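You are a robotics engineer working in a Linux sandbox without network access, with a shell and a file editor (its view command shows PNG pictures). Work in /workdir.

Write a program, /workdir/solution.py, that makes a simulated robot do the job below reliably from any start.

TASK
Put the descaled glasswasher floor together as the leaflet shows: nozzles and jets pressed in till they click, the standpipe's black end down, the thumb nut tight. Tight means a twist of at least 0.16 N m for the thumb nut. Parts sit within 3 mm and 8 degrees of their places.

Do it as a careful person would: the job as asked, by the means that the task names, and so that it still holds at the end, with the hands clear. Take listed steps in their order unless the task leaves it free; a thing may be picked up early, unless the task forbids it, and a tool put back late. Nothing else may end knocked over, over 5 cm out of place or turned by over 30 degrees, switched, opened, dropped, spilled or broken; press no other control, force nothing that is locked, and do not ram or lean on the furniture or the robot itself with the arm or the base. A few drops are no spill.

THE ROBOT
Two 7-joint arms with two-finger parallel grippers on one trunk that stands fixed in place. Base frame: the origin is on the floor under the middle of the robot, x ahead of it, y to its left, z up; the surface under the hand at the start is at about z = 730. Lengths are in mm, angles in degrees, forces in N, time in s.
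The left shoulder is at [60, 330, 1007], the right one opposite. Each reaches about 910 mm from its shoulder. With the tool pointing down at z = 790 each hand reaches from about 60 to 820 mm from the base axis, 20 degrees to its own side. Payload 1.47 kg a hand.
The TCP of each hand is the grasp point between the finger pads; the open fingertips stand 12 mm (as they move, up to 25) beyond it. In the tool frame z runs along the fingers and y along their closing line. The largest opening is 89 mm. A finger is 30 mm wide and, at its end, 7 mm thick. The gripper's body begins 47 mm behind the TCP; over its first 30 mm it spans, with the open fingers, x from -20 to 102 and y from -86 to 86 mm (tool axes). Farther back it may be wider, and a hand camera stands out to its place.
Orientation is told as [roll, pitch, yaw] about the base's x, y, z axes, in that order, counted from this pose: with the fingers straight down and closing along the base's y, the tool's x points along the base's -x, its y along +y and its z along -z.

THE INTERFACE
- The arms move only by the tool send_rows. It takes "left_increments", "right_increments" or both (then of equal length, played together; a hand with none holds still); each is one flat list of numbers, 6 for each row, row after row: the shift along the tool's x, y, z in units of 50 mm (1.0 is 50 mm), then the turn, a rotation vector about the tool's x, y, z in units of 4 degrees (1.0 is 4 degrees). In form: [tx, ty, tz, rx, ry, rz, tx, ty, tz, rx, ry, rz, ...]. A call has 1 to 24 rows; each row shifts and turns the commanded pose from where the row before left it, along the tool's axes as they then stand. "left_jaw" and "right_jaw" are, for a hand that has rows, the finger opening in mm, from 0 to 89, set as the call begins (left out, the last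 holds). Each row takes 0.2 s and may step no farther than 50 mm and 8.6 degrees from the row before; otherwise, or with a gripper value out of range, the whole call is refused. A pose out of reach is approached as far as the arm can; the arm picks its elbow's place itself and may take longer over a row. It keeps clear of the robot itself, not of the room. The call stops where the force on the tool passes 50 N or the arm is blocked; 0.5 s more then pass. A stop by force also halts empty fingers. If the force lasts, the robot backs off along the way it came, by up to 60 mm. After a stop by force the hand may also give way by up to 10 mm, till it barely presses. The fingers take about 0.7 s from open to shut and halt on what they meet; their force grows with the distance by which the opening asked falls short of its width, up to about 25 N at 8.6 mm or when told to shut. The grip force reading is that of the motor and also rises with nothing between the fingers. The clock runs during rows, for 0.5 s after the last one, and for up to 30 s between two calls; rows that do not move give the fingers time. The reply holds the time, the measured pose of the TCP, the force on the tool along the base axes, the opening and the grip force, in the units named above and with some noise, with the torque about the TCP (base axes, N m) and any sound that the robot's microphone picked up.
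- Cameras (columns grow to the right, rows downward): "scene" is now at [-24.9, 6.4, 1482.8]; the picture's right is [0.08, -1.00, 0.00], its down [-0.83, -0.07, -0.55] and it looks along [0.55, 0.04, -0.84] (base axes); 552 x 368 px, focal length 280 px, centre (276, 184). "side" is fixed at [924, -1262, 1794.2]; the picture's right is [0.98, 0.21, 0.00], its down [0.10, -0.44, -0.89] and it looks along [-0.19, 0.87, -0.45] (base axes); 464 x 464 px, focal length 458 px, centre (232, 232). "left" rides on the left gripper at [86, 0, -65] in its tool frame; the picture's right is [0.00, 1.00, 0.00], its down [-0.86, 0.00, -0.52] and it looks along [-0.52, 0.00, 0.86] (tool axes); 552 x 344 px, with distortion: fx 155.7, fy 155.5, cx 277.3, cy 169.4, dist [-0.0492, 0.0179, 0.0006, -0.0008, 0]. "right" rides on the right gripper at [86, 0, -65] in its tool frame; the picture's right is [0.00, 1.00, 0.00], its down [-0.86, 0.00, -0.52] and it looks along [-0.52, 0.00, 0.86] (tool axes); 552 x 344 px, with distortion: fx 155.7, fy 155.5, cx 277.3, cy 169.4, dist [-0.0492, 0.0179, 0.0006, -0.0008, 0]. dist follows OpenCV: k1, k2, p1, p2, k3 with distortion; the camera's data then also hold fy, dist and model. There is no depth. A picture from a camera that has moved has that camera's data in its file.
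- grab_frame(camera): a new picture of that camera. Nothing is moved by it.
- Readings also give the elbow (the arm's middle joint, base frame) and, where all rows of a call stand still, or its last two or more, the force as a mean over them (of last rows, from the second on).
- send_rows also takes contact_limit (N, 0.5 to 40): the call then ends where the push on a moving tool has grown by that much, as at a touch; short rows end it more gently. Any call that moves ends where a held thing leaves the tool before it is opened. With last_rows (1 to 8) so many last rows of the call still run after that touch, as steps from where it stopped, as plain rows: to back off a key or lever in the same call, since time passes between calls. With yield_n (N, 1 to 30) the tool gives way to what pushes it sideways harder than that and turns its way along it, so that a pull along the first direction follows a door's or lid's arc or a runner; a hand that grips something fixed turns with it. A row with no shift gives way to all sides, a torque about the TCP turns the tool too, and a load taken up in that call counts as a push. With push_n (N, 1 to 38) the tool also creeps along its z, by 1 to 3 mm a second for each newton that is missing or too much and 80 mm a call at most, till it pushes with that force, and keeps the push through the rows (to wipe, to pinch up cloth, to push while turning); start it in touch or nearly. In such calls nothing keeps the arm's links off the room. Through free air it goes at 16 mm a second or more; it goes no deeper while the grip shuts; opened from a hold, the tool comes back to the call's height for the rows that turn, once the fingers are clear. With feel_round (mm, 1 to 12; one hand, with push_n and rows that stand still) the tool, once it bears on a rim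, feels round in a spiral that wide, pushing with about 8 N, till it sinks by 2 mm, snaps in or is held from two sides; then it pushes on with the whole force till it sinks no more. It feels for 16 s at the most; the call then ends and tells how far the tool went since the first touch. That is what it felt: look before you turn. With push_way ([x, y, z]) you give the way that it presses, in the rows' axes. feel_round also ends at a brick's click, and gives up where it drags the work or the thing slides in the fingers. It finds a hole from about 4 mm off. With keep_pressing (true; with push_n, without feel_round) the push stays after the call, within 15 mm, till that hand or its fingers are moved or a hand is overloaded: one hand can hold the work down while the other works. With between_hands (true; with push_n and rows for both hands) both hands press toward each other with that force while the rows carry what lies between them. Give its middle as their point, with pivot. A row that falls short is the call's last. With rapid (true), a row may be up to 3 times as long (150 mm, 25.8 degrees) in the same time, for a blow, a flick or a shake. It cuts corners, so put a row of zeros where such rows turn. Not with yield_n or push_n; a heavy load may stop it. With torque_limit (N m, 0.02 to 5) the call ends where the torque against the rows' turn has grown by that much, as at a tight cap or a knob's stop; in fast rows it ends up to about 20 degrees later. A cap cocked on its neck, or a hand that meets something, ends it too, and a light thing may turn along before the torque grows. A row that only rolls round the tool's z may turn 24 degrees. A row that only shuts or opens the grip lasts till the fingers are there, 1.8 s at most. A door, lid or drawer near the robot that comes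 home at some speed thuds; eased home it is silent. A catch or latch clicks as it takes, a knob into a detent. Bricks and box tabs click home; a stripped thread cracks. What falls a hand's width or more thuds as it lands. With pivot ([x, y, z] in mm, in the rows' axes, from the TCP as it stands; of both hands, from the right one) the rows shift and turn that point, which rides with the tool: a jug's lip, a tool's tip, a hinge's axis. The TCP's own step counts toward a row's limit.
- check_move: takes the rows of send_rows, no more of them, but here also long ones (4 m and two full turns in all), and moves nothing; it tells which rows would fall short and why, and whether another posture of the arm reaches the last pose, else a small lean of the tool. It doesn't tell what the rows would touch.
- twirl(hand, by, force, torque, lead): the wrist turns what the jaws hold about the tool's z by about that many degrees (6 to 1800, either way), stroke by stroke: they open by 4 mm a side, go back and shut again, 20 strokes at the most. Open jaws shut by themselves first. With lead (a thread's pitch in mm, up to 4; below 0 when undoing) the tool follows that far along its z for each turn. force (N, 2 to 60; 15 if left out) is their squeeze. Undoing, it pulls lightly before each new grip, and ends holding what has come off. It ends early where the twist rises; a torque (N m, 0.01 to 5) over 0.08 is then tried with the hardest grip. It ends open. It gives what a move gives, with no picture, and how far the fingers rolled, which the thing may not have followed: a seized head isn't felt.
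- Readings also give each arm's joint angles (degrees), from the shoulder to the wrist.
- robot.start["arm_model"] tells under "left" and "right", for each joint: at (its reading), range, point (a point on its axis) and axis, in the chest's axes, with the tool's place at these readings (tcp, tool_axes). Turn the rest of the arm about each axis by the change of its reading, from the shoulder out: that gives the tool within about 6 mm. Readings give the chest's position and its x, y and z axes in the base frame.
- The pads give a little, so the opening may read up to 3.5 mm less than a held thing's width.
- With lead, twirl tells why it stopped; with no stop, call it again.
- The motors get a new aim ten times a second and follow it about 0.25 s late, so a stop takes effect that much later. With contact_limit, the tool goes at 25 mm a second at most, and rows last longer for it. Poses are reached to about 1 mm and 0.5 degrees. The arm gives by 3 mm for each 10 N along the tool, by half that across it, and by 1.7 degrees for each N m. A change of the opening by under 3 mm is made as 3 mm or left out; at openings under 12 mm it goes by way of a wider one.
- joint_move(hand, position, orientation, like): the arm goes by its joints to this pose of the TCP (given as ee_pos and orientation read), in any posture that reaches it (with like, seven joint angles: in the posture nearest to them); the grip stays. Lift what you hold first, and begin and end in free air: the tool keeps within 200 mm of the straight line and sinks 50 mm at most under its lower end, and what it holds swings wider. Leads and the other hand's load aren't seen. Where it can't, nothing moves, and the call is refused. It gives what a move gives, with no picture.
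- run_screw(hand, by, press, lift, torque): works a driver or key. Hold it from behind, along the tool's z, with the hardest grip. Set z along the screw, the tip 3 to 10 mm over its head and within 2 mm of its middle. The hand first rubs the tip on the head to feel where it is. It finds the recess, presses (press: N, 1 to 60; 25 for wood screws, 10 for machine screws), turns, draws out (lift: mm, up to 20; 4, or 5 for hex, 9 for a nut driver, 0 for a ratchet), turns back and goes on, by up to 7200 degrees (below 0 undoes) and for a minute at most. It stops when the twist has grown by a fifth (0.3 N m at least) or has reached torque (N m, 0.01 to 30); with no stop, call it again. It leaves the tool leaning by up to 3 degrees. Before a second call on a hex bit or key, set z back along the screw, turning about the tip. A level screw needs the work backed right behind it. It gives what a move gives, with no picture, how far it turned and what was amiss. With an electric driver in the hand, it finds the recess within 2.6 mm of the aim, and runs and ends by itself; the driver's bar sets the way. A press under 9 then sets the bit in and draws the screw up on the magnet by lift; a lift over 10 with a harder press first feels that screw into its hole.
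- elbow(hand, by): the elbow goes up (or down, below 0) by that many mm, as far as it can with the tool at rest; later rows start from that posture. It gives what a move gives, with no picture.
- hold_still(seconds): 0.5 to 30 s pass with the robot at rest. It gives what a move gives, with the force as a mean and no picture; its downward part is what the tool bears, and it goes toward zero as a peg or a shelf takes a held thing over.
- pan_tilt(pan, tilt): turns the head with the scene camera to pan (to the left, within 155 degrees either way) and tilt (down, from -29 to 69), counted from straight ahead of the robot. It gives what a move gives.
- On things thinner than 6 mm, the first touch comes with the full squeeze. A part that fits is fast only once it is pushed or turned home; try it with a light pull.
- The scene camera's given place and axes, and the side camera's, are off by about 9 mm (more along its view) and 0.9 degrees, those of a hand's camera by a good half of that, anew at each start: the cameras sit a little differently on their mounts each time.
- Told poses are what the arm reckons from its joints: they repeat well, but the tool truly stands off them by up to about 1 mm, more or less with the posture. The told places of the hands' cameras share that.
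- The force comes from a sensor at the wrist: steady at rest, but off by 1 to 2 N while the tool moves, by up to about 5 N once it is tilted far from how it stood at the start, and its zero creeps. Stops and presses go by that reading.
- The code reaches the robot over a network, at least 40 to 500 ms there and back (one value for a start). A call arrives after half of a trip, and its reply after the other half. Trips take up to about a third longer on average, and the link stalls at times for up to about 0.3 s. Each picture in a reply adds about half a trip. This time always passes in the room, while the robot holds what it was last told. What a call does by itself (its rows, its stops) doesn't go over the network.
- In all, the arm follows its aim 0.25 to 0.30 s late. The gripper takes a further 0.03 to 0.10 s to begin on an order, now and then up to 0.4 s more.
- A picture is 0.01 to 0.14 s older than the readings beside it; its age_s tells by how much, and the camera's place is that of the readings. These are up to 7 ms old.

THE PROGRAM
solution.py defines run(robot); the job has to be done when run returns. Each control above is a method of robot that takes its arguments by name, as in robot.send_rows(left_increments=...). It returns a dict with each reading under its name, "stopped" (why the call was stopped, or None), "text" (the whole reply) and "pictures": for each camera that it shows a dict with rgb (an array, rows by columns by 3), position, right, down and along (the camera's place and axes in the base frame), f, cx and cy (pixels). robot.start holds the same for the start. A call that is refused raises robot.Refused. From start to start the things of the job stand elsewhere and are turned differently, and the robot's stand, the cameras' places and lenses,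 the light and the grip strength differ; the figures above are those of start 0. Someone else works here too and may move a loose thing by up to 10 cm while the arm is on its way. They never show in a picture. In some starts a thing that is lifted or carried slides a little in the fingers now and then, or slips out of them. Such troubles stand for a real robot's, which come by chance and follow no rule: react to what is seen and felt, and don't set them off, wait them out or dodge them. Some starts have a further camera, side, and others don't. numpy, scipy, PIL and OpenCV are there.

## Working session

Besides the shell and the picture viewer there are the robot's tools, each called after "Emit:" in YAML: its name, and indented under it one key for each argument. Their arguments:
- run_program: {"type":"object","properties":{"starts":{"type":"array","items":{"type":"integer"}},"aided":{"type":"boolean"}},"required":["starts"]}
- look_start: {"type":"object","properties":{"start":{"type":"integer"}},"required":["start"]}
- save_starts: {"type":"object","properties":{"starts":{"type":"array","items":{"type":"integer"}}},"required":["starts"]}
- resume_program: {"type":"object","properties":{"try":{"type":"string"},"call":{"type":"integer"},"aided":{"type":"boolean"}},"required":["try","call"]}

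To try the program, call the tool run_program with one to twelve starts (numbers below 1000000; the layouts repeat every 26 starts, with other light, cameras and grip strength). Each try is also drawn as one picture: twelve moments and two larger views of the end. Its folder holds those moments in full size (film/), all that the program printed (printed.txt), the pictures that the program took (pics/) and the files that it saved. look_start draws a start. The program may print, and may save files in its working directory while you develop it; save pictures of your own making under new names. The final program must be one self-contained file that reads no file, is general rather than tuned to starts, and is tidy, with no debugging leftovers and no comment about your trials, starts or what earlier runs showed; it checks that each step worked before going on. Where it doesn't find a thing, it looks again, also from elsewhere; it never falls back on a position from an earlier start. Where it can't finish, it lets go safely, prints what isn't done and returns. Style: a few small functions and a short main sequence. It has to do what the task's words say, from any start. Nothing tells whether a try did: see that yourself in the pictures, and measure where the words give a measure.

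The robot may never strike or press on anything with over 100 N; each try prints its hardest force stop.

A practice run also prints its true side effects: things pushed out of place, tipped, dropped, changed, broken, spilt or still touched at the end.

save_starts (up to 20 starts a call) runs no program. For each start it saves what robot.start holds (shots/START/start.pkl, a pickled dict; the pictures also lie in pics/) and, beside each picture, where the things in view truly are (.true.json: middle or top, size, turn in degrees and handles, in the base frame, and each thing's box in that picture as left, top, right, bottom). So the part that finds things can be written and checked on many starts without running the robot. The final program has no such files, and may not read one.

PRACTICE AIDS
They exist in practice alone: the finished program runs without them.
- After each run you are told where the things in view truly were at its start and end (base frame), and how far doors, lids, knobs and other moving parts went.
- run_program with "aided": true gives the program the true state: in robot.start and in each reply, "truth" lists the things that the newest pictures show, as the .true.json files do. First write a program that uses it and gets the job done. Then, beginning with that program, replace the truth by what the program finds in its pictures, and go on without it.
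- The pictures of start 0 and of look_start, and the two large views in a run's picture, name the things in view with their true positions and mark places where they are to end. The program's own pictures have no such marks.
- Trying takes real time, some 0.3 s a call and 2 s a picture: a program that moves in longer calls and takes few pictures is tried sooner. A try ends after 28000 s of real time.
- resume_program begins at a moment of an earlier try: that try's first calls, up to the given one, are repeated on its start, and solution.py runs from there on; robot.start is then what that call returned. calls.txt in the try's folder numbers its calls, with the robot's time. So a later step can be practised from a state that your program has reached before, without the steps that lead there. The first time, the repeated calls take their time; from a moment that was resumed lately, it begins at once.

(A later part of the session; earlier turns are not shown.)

```bash
cd /workdir/dev && cat s/4_job.py s/9_dbg.py
```

```text
# ---------------------------------------------------------------- planning

HOVER = 55
GOOD = 22


def upright(heading):
    return turned(heading * UP)


def entry_height(kind):
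    """The height at which a part's bottom first meets what takes it."""
    return {PIPE: PLATE, CUP: PLATE, LID: CUP.seat + 40}.get(kind, SPINDLE)


def end_height(kind):
    """How far down the hand brings a part. The bush slides the rest of its way, or the spindle would meet the palm."""
    return {BUSH: 797, NUT: SPINDLE - 3}.get(kind, kind.seat)


def fitting_cost(bench, room, grip, site, heading):
    origin, frame = np.r_[site.x, site.y, end_height(site.kind)], upright(heading)
    cost = grip.cost(room, origin, frame, entry_height(site.kind) + 15)
    if site.kind in CARRIER:
        cost += grip.hand.strain(*grip.pose(bench.spindle() + 15 * UP, frame)) / 2
    return cost


def working_cost(bench, room, kind, heading):
    """How hard the holes of an arm are to reach at this heading."""
    small = SMALL[kind]
    cost = 30 * (kind is RINSE and abs(wrap(heading - bench.angles[WASH], 180)) < 22)
    for hand in bench.hands if kind is WASH else [bench.right]:
        grips = [Grip.upright(hand, small, lean) for lean in (0, 15, 30, 40)]
        for along in kind.holes[::3]:
            site = Part(small, *(bench.spindle() + along * way(heading))[:2])
            cost += min(15, *(fitting_cost(bench, room, grip, site, heading + side) + grip.lean / 8 for grip in grips for side in (90, -90)))
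    return cost / (2 if kind is WASH else 1)


def ways_to_fit(bench, kind):
    """For each hand and lean of the tool, the best way to fit a part: (cost, grip, spot, heading)."""
    room, goals = Room(bench.blocks()), []
    for spot in bench.open_spots(kind):
        if kind in CARRIER:
            goals += [(abs(off) / 5 - abs(spot[0]) / 50, spot, bench.site(kind).heading + side + off) for side in (90, -90) for off in (-15, 0, 15)]
        elif kind.bar:
            costs = {heading: working_cost(bench, room, kind, heading) for heading in range(0, 180, 10)}
            goals += [(cost - min(costs.values()), spot, heading + side) for heading, cost in costs.items() for side in (0, 180)]
        else:
            goals += [(0, spot, heading) for heading in range(0, 360, 15)]
    grips = [Grip.upright(hand, kind, lean) for hand in bench.hands for lean in ((0, 2, 4, 6) if kind is NUT else (0, 10, 20, 30, 40))]
    return [min(((cost + grip.lean / (1 if kind is NUT else 8) + fitting_cost(bench, room, grip, bench.site(kind, spot), heading), grip, spot, heading)
                 for cost, spot, heading in goals), key=cheapest) for grip in grips]


def headings_to_take(part):
    """The headings at which a part may be thought to rest, as far as a grip is concerned."""
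    if part.kind.bar:
        return part.heading, part.heading + 180
    return [part.heading] if part.tilt == 90 else range(0, 360, 15)


def best_take(room, grips, part):
    """The cheapest of these grips on a part: (cost, grip, part as gripped, gap of the open fingers)."""
    turns = [part.at(part.x, part.y, heading) for heading in headings_to_take(part)]
    return min(((grip.cost(room, turn.origin, turn.frame, turn.origin[2] + HOVER, gap) + (gap < 16), grip, turn, gap)
                for grip in grips for turn in turns for gap in (16, 10)), key=cheapest)


def passing_grip(hand, part):
    """A grip on the bottom end, which leaves the top to the other hand."""
    part, stub = part.at(0, 0, 0), 0.6 * part.kind.grip
    width = part.kind.width(stub)
    if part.tilt == 180:
        return Grip(hand, part, part.origin - stub * UP, width, 0, 0)
    return Grip(hand, part, np.r_[part.origin[0] + stub - 15, 0, part.level + max(1.5, part.radius - 10)], width, 180, 0)


def shifting_grips(hand, part):
    """Grips that serve to move a part as it rests."""
    part = part.at(0, 0, 0)
    low, width = np.array([0, 0, part.level + 1.5]), 2 * part.radius
    if part.kind.bar:
        holds = [(low + [38, 0, 2], 2 * part.kind.bar[0], heading) for heading in (0, 180)]
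    elif part.tilt == 0:
        holds = [(part.origin + part.kind.grip * UP, part.kind.width(part.kind.grip + 1), 0)]
    elif part.tilt == 180:
        holds = [(low, width, 0)]
    else:
        thickest = low + [np.mean([h for h, r in part.kind.profile if r == part.radius]) - part.length / 2, 0, 0]
        holds = [(thickest, width, 0), (thickest, width, 180), (low, part.length, 90), (low, part.length, -90)]
    return [Grip(hand, part, *hold, lean, aside) for hold in holds for lean, aside in ((0, 0), (0, 9), (0, -9), (15, 0), (30, 0), (40, 0))]


def best_plan(bench, room, part, ways):
    """The cheapest way from where a part rests to its place: (cost, take, way to fit)."""
    if part.tilt:
        take = best_take(room, [passing_grip(bench.left, part)], part)
        pairs = [(take, option) for option in ways if option[1].hand is bench.right]
    else:
        pairs = [(best_take(room, [option[1]], part), option) for option in ways if np.isfinite(option[0])]
    return min(((take[0] + option[0], take, option) for take, option in pairs), key=cheapest, default=(np.inf, None, None))


def best_spot(bench, blocks, grip, near, ways):
    """Where to put a part down so that it can be fitted from there: (cost, part at rest there)."""
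    room, free, options = Room(blocks), cv2.erode(bench.table, disc(40)) * bench.free(blocks, 20), []
    for x, y in GRID[::20, ::20][free[::20, ::20] > 0]:
        parts = [Part(grip.kind, x, y, heading, grip.tilt) for heading in range(0, 360, 30)]
        here = [(grip.cost(room, part.origin, part.frame, part.origin[2] + HOVER) + norm(part.origin - near) / 100, part)
                for part in parts if free[tuple(cells(np.vstack(part.blocks())[:, 0]).T)].all()]
        options += sorted(here, key=cheapest)[:1 if parts[0].round else 12]
    options = sorted(options, key=cheapest)[:150 if grip.kind.bar or grip.tilt == 90 else 30]
    return min(((cost + min(best_plan(bench, room, part, ways)[0], 100), part) for cost, part in options if cost < 100),
               key=cheapest, default=(np.inf, None))


def plan_take(bench, part, ways):
    """How to take a part: (cost, take, way to fit). There is no way to fit where it is better to move the part first."""
    blocks = bench.blocks(without=[part])
    room = Room(blocks)
    plans = [best_plan(bench, room, part, ways)]
    if plans[0][0] > GOOD + min(ways, key=cheapest)[0]:
        for take in (best_take(room, shifting_grips(hand, part), part) for hand in bench.hands):
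            plans.append((GOOD / 2 + take[0] + best_spot(bench, blocks, take[1], part.origin, ways)[0], take, None))
    plan = min(plans, key=cheapest)
    print('PLANS', [round(p[0], 1) for p in plans])  # dbg
    if plan[0] > 250:
        raise Trouble(f'the {part.kind.name} is out of reach')
    return plan


# ---------------------------------------------------------------- taking and handing on

def pick_up(bench, part, ways):
    """Takes a part. Gives the way to fit it, or None if it first has to be put somewhere better."""
    if not part.kind.bar:   # so that a false find gives way to the next best
        bench.trust[norm(GRID - part.middle[:2], axis=2) < 20] *= 0.75
    views = [bench.look_at(part.middle, 170, turn=50 * np.sign(part.y))]
    planned = None
    for _ in range(4):
        seen = locate(views[:1] + views[1:][-1:], part)
        bench.loose[bench.loose.index(part)] = part = seen
        if planned and planned.tilt == part.tilt and (part.tilt != 90 or abs(wrap(planned.heading - part.heading)) < 15):
            break
        _, (cost, grip, planned, gap), option = plan_take(bench, part, ways)
        print('PLAN', part.kind.name, part.tilt, grip.hand.side, 'lean', grip.lean, 'h', round(planned.heading), 'gap', gap, round(cost, 1), option and (round(option[0], 1), option[1].lean, *option[2:]))  # dbg
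        at, axes = grip.pose(planned.origin, planned.frame)
        bench.travel(grip.hand, at + HOVER * UP, axes, jaw=grip.width + gap)
        views.append(grip.hand.look())
    else:
        raise Trouble(f'it is not clear how the {part.kind.name} rests')
    planned = part.at(part.x, part.y, planned.heading + (0 if part.round else wrap(part.heading - planned.heading, 180)))
    grip.go(planned.origin + 30 * UP, planned.frame)
    if not grip.go(planned.origin, planned.frame, step=5, contact_limit=5) and grip.where()[2] > planned.origin[2] + 2:
        raise Trouble(f'the fingers met something at the {part.kind.name}')
    close_on(grip, planned.origin, planned.frame)
    bench.loose.remove(part)
    return grip.hand, option


def close_on(grip, origin, frame):
    hand = grip.hand
    hand.jaw(0)
    if not -4.5 < hand.opening - grip.width < 1.5:
        hand.jaw(max(hand.opening, grip.width) + 10)
        raise Trouble(f'the fingers missed the {grip.kind.name}')
    grip.origin, grip.frame = hand.seen_axes.T @ (origin - hand.seen), hand.seen_axes.T @ frame
    hand.grip = grip


def set_down(bench, grip):
    """Puts the held part on a free spot of the table from which it can be fitted."""
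    _, part = best_spot(bench, bench.blocks(), grip, grip.where(), ways_to_fit(bench, grip.kind))
    if part is None:
        raise Trouble(f'there is no room for the {grip.kind.name}')
    print('SET DOWN', part.x, part.y, part.heading)  # dbg
    bench.travel(grip.hand, *grip.pose(part.origin + 15 * UP, part.frame))
    grip.go(part.origin - UP, part.frame, step=3, contact_limit=3)
    grip.hand.release()
    bench.loose.append(part)


def hand_over(bench, giving, taking):
    """The left hand holds the part out with its top to the right hand, which takes it as if it stood upright."""
    frame = turned([giving.tilt / 2, 0, 0])
    offered = frame @ turned([0, 0, -90] if giving.tilt == 90 else [0, 0, 90]) @ (np.eye(3) if giving.tilt == 90 else giving.frame)
    axis, room, near, part = frame[:, 2], Room(bench.blocks()), giving.where(), Part(giving.kind, 0, 0)
    feeling = Grip(taking.hand, part, part.origin + (part.length + 1.2) * UP, 0, 0, 0)
    inside = cv2.erode(bench.table, disc(90))[::15, ::15] > 0
    places = [np.array([x, y, z]) for x, y in GRID[::15, ::15][inside] if abs(y) < 300 and x < 650 for z in range(830, 1050, 30)]
    place = min(places, key=lambda p: 3 * giving.cost(room, p - 20 * UP, offered, p[2]) + 3 * taking.cost(room, p - 20 * UP, frame, p[2], 30)
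                + feeling.cost(room, p, frame, p[2] + 80) + p[2] / 30 + norm(p - near) / 150)
    print('HAND OVER', place)  # dbg
    bench.travel(giving.hand, *giving.pose(place, offered))
    origin = giving.where()
    bench.travel(taking.hand, *feeling.pose(origin + 100 * axis, frame), jaw=0, alone=False)
    feeling.go(origin + 12 * axis, frame)
    if feeling.go(origin - 10 * axis, frame, step=1.5, contact_limit=2):
        raise Trouble(f'the {part.kind.name} sits askew in the fingers')
    giving.hand.read(taking.hand.reply, anew=False)
    print('  FELT', (feeling.where() - giving.where()) @ axis, giving.where() - origin)  # dbg
    origin = origin + (feeling.where() - giving.where()) @ axis * axis
    feeling.go(origin + 20 * axis, frame)
    taking.go(origin + 25 * axis, frame, jaw=taking.width + 24)
    shift, found = fit_part([taking.hand.look()], part.kind, lambda v: (origin + frame[:, :2] @ v, frame), [0, 0], [5, 1.5], (4, 2, 1.5))
    print('  OFFERED', shift, found)  # dbg
    origin = origin + frame[:, :2] @ shift
    taking.go(origin, frame, step=6, contact_limit=5)
    close_on(taking, origin, frame)
    giving.hand.release(24)
    giving.hand.go(giving.hand.at - 60 * giving.hand.axes[:, 2])
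    bench.park(giving.hand)


# ---------------------------------------------------------------- fitting

def lower_on(bench, grip, spot, heading):
    """Lowers a part into its hole or over the spindle, feeling round where it bears on a rim."""
    hand, kind, frame = grip.hand, grip.kind, upright(heading)
    entry, end = entry_height(kind), end_height(kind)
    site = bench.site(kind, spot).origin * [1, 1, 0]
    bench.travel(hand, *grip.pose(site + (entry + 15) * UP, frame))
    floor, found = fit_floor([grip.measure()], bench.floor)
    print('  FLOOR', floor - bench.floor, found)  # dbg
    if found[0] < 0.3 or norm(floor - bench.floor) > 3:
        raise Trouble('the floor plate is not where it was')
    grip.go(site + (entry + 3) * UP, frame, step=8)
    for _ in range(4):
        grip.go(site + end * UP, frame, step=4, contact_limit=4)
        print('  LOWER', grip.where() - site - end * UP, hand.force)  # dbg
        if grip.where()[2] < end + min(8, 0.6 * (entry - end)):
            return
        felt = not hand.follow([(hand.at, hand.axes)] * 2, push_n=8, feel_round=4, push_way=(hand.axes.T @ -UP).tolist())
        if kind is NUT and felt and grip.where()[2] < end + 3:
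            return
        site = grip.where() * [1, 1, 0]
    raise Trouble(f'the {kind.name} does not go down')


def tighten(hand):
    """Runs the nut down its thread."""
    hand.grip, top = None, hand.seen[2]
    for _ in range(5):
        hand.read(hand.robot.twirl(hand=hand.side, by=1800, force=15, torque=0.25, lead=1.5))
        if 'torque asked' in (hand.reply['stopped'] or '') and hand.seen[2] < top - 4:
            return
    raise Trouble('the thumb nut does not come tight')


def touch_off(bench, grip, frame):
    """Touches the spindle's top with the stem to learn how far it stands out of the fingers."""
    top = bench.spindle()
    bench.travel(grip.hand, *grip.pose(top + 15 * UP, frame))
    grip.measure()
    grip.go(top + 5 * UP, frame, step=5)
    if grip.go(top - 8 * UP, frame, step=1.5, contact_limit=2):
        raise Trouble(f'the {grip.kind.name} sits askew in the fingers')
    print('  TOUCH', grip.where() - top, grip.hand.force)  # dbg
    grip.origin = grip.origin + grip.frame[:, 2] * (top[2] - grip.where()[2])
    grip.go(top + 15 * UP, frame)


def slide_in(grip, hole, outward, frame, depth):
    """Lands the stem short of the hole and slides it outward till it drops in. Gives the aim and the idle force."""
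    hand = grip.hand
    grip.go(hole - 3.5 * outward + 2 * UP, frame, step=8)
    idle, aim = hand.force, hole - 3.5 * outward - depth * UP - 0.9 * way(heading_of(hole - hand.shoulder))
    grip.go(aim, frame, step=2.5)
    landed = grip.where()[2]
    for step in [2.0] + 14 * [0.8]:
        aim = aim + step * outward
        grip.go(aim, frame)
        force = hand.force - idle
        print('    slide', np.array([outward, np.cross(UP, outward), UP]) @ (grip.where() - hole), np.array([outward, np.cross(UP, outward), UP]) @ force)  # dbg
        if -force @ outward > max(force[2], 2):
            return aim if grip.where()[2] < landed - 0.6 else None, idle
        if (grip.where() - hole) @ outward > 3.5:
            break
    return None, idle


def press_home(grip, aim, idle, outward, frame):
    """Presses in small steps, giving way sideways, till the part clicks."""
    hand = grip.hand
    down = 1.2 * UP + 0.4 * way(heading_of(aim - hand.shoulder))
    for step in range(36):
        aim = aim + 0.4 * ((hand.force - idle) @ outward) * outward - (step > 0) * down
        grip.go(aim, frame)
        print('    press', grip.where(), np.array([outward, np.cross(UP, outward), UP]) @ (hand.force - idle))  # dbg
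        if 'snap' in hand.reply['text']:
            return True
        if hand.force[2] - idle[2] > 22:
            break
    return False


def press_in(bench, grip, spot, heading):
    """Presses a nozzle or jet into its arm. The arm tips under the push, so the part is set to lean outward."""
    hand, kind, along = grip.hand, grip.kind, spot[0]
    carrier = CARRIER[kind]
    turn = heading - bench.angles[carrier]

    def aim_at(arm):
        outward = np.sign(along) * way(arm.heading)
        hole = arm.origin + along * way(arm.heading) + carrier.bar[1] * UP
        return hole, outward, turned(3 * np.cross(UP, outward)) @ upright(arm.heading + turn)

    for aside in (0, 1.4, -1.4, 2.8, -2.8, 0):
        if not aside:
            touch_off(bench, grip, upright(heading))
        hole, outward, frame = aim_at(bench.site(carrier))
        bench.travel(hand, *grip.pose(hole + 16 * UP - 15 * frame[:, 0], frame))
        hole, outward, frame = aim_at(bench.read_arm(grip.measure(), carrier, along))
        aim, idle = slide_in(grip, hole + aside * np.cross(UP, outward), outward, frame, 2.5 + 0.06 * abs(along))
        if aim is not None and press_home(grip, aim, idle, outward, frame):
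            grip.go(np.r_[grip.where()[:2], kind.seat], frame, step=3)
            return
        hand.go(hand.at + 20 * UP, step=5)
    raise Trouble(f'the {kind.name} does not click in')


def fit_next(bench, kind):
    """Fits one part of a kind."""
    for _ in range(4):
        parts = [part for part in bench.loose if part.kind is kind]
        if not parts:
            raise Trouble(f'no {kind.name} was found')
        ways = ways_to_fit(bench, kind)
        part = min(parts, key=lambda part: best_plan(bench, Room(bench.blocks(without=[part])), part, ways)[0])
        hand, option = pick_up(bench, part, ways)
        if option:
            break
        set_down(bench, hand.grip)
    else:
        raise Trouble(f'the {kind.name} cannot be brought to its place')
    _, grip, spot, heading = option
    if grip is not hand.grip:
        hand_over(bench, hand.grip, grip)
    (press_in if kind in CARRIER else lower_on)(bench, grip, spot, heading)
    if kind is NUT:
        tighten(grip.hand)
    grip.hand.release()
    bench.fitted.append((kind, spot))
    if kind.bar:
        bench.angles[kind] = heading
    bench.park(grip.hand)
    report(bench, kind)  # dbg


def align(bench, kind):
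    """Turns the wash arm along the line of the cups, or the rinse arm across it. Gives whether it had to be turned."""
    for attempt in range(4):
        arm = bench.read_arm(bench.look_at(bench.site(kind).middle, 200), kind)
        turn = wrap(bench.floor[2] + 90 * (kind is RINSE) - arm.heading, 180)
        print('ALIGN', kind.name, round(turn, 1))  # dbg
        if abs(turn) < 2.5:
            return attempt > 0
        width = 2 * kind.bar[0] + 3
        room, points, options = Room(bench.blocks(without=[kind, SMALL[kind]])), gripper_points(width + 16), []
        for hand, along, facing, lean in ((a, b, c, d) for a in bench.hands for b in (86, -86) for c in (0, 180) for d in (0, 15, 30)):
            grip = Grip(hand, arm, arm.origin + along * way(arm.heading) + 5 * UP, width, arm.heading + facing, lean)
            poses = [grip.pose(arm.origin, upright(arm.heading + a)) for a in np.linspace(0, turn, int(abs(turn) / 5) + 2)]
            costs = [room.cost(hand, *pose, points) + hand.strain(pose[0] + 30 * UP, pose[1]) for pose in poses]
            options.append((max(costs) + lean / 10, hand, poses))
        cost, hand, poses = min(options, key=cheapest)
        if cost > 40:
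            break
        bench.travel(hand, poses[0][0] + 30 * UP, poses[0][1], jaw=width + 16)
        if not hand.go(*poses[0], step=5, contact_limit=5):
            break
        hand.jaw(width)
        bench.angles[kind] += turn
        hand.follow(poses[1:], contact_limit=8)
        hand.release(16)
    raise Trouble(f'the {kind.name} does not stand as the leaflet shows')


# ---------------------------------------------------------------- the job

def let_go(bench):
    """Puts down what the hands hold and takes them clear."""
    for hand in sorted(bench.hands, key=lambda hand: hand.grip is not None):
        if hand.grip:
            hand.go(hand.at + max(SPINDLE + 10 - hand.grip.where()[2], 0) * UP, step=10, contact_limit=15)
            set_down(bench, hand.grip)
        elif norm(hand.at - hand.home) > 20:
            hand.go(hand.at - 40 * hand.axes[:, 2], step=10, contact_limit=8)
        bench.park(hand)


def persist(bench, step, kind):
    """Tries a step till it works, looking everything over after each failure."""
    for attempt in range(8):
        try:
            if attempt:
                let_go(bench)
            if not bench.calibrated:
                bench.meet()
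            elif attempt:
                bench.survey(extra=min(2 * (attempt - 1), 6))
            return step(bench, kind)
        except (Trouble, bench.left.robot.Refused) as trouble:
            print('Trying again:', trouble)
            for hand in bench.hands:
                hand.shunned.append(hand.aim)
    raise Trouble(f'the {kind.name} gave too much trouble')


def run(robot):
    bench = Bench(robot)
    try:
        for kind in KINDS:
            while bench.open_spots(kind):
                persist(bench, fit_next, kind)
            if kind in CARRIER:
                persist(bench, align, CARRIER[kind])
        for _ in range(3):
            if not any([persist(bench, align, kind) for kind in (WASH, RINSE)]):
                break
    except Trouble as trouble:
        print(f'Stopped, as {trouble}. Not fitted:', ', '.join(kind.name for kind in bench.missing()) or 'nothing')
    with suppress(Trouble, robot.Refused):
        let_go(bench)


# ---------------------------------------------------------------- debugging
import pickle
np.set_printoptions(precision=2, suppress=True, linewidth=200)
KEPT = []
import builtins
TRACE = []
def print(*a):
    if not TRACE: TRACE.append(open('trace.txt', 'w', buffering=1))
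    builtins.print(*a, file=TRACE[0])
    if str(a[0]).startswith(('Trying', 'Stopped')): builtins.print(*a)
def trace(h):
    rep = h.reply
    extra = [l[:170] for l in rep['text'].split('\n') if not l.startswith(('left_', 'right_', 'chest', 'head', 'clock')) and 'joints allow' not in l]
    hd, ln = tool_angles(h.seen_axes)
    print('  .', h.side[0], rep['clock'], h.seen, 'h%.0f' % wrap(hd), ln[:2].round(), 'F', h.force, 'w', h.opening, 'J', [int(j) for j in rep[h.side + '_joint angles']], 'ez', int(rep[h.side + '_elbow'][2]), extra or '')
def keep(view):
    KEPT.append(view.opening); print('  . picture', len(KEPT) - 1)
def save(bench):
    d = {k: getattr(bench, k) for k in ('floor', 'table', 'others', 'angles')}
    d['angles'] = {k.name: v for k, v in d['angles'].items()}
    d['fitted'] = [(k.name, s) for k, s in bench.fitted]
    d['loose'] = [(p.kind.name, p.x, p.y, p.heading, p.tilt, p.level) for p in bench.loose]
    d['hands'] = [(h.eye, h.mount, h.mount_axes) for h in bench.hands]
    pickle.dump(d, open('state%d.pkl' % len(bench.fitted), 'wb'))
def stock(bench):
    print('STOCK', len(bench.loose), 'of', len(bench.missing()), ' '.join(f'{p.kind.name.split()[-1]}({p.x:.0f},{p.y:.0f}{"" if p.level == TABLE else "@%d" % p.level}) {p.score:.2f}/{p.second:.2f}' for p in bench.loose))
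    save(bench)
def report(bench, kind):
    print('DONE', kind.name, len(bench.fitted), 'clock', bench.left.reply['clock'], bench.right.reply['clock']); save(bench)
```

```bash
cd /workdir/dev && ls ../runs/036_start52/pics | tail -5; cat zoom.py | head -30; tail -30 ../runs/036_start52/trace.txt | cut -c1-160
```

```text
237_left.png
252_right.json
252_right.png
262_right.json
262_right.png
# zoom.py RUN:idx,idx:x,y,z[:half] ... crop round a 3D point
from off2 import *
from PIL import Image
S=mod(); ims=[]
for a in sys.argv[1:]:
    a=a.split(':'); run=a[0]; idx=list(map(int,a[1].split(','))); p=np.array(a[2].split(','),float); h=int(a[3]) if len(a)>3 else 36
    H,V,st=views(S,run,idx); P=pics(run)
    for i,v in zip(idx,V):
        cx,cy=np.round(v.pixel(p)).astype(int)
        im=np.array(Image.open(P[i]).convert('RGB').crop((cx-h,cy-h,cx+h,cy+h)).resize((260,260),Image.BICUBIC)); cv2.putText(im,run[-8:]+' '+str(i),(4,16),0,0.5,(255,255,0),1); ims.append(im)
if os.path.exists('/tmp/a.png'): os.remove('/tmp/a.png')
sheet(ims,cols=min(4,len(ims)))
  . r 350.7 [560.02  79.25 902.8 ] h0 [45.  0.] F [-0.8  0.8 -0.6] w 0.0 J [16, 27, 16, 102, 53, 39, -10] ez 1243 
  . r 352.0 [559.92  90.85 889.1 ] h-0 [45.  0.] F [-0.8  0.6 -0.6] w 54.1 J [17, 29, 17, 102, 54, 37, -11] ez 1235 
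  . r 353.0 [559.92  90.85 889.2 ] h0 [45. -0.] F [-0.9  0.8 -0.9] w 54.1 J [17, 29, 17, 102, 54, 37, -11] ez 1235 
  . picture 10
  OFFERED [-3.01 -0.68] [0.7]
  . r 354.6 [556.92 107.95 871.6 ] h0 [45. -0.] F [-0.9  0.3 -0.9] w 54.1 J [18, 32, 17, 100, 55, 34, -11] ez 1226 
  . r 356.4 [556.82 108.15 871.7 ] h-0 [45.  0.] F [-1.3  0.1 -0.7] w 29.7 J [19, 32, 17, 100, 55, 34, -11] ez 1226 
  . l 357.8 [558.78 156.75 846.1 ] h90 [-45.  -0.] F [ 0.4 -0.6 -0.2] w 53.1 J [-53, 40, 63, 121, 16, 35, 78] ez 1213 
  . l 358.8 [558.68 199.15 888.7 ] h90 [-45.  -0.] F [ 0.4 -0.7 -0.5] w 53.1 J [-61, 35, 67, 120, 18, 44, 77] ez 1235 
  WAY 0 0 0
  . l 363.1 [399.58 450.05 998.1 ] h0 [-0. -0.] F [ 0.3  0.1 -0.3] w 53.1 J [-131, 43, 126, 131, -33, 79, 11] ez 1242 
  . l 366.6 [ 400.58  450.05 1000.2 ] h0 [-0.  0.] F [ 0.1  0.1 -0.5] w 53.1 J [-18, -22, 0, 133, 0, 69, -19] ez 1297 
  WAY 0 0 0
  . r 369.6 [548.42 -39.55 840.4 ] h30 [-0.  0.] F [-0.1  0.4 -0.6] w 29.7 J [33, 27, -3, 102, 2, 51, 0] ez 1244 
  . r 370.6 [548.52 -39.65 840.5 ] h30 [-0.  0.] F [-0.2 -0.1 -0.5] w 29.7 J [33, 27, -3, 102, 2, 51, 0] ez 1244 
  . picture 11
  HELD standpipe [-0.48 -0.15] [0.66]
  FLOOR [-0.23  0.24  0.02] [0.9]
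  . r 371.6 [549.32 -39.45 829.  ] h30 [-0.  0.] F [-0.3  0.2 -0.3] w 29.7 J [33, 28, -3, 102, 2, 49, 0] ez 1240 
  . r 372.9 [549.02 -39.15 822.8 ] h30 [0. 0.] F [-0.1 -0.3 -0.1] w 29.7 J [33, 28, -3, 103, 2, 48, 0] ez 1239 ["stopped in row 4 (right hand): the force on the
  LOWER [-0.36  0.98 24.84] [-0.1 -0.3 -0.1]
  . r 384.8 [548.62 -39.15 797.6 ] h30 [-2. -1.] F [-0.3 -0.8  0.5] w 29.0 J [34, 30, -3, 104, 0, 44, 1] ez 1231 ['the right tool went since the first touch: [-
  . r 385.6 [549.42 -40.25 797.5 ] h30 [0. 0.] F [0.1 0.1 0. ] w 29.0 J [32, 31, -2, 103, 1, 45, 0] ez 1231 
  LOWER [-0.44  0.64 -0.46] [0.1 0.1 0. ]
  . r 386.9 [550.42 -40.65 797.6 ] h30 [0. 0.] F [0.  0.  0.2] w 41.2 J [32, 31, -2, 103, 1, 45, 0] ez 1231 
  WAY 50 0 0
  . r 387.9 [549.92 -41.05 848.2 ] h30 [ 0. -0.] F [-0.3  0.  -0.5] w 41.2 J [32, 26, -2, 102, 1, 51, 0] ez 1247 
  . r 390.7 [ 399.02 -450.55 1001.  ] h0 [ 0. -0.] F [-0.4 -0.1 -0.3] w 41.2 J [9, -25, -24, 133, -10, 70, -9] ez 1293 
  . r 392.0 [ 399.82 -450.15  999.7 ] h-0 [0. 0.] F [-0.2 -0.1 -0.2] w 41.2 J [-18, -22, 0, 133, 0, 69, -19] ez 1298 
DONE standpipe 1 clock 366.6 392.0
```

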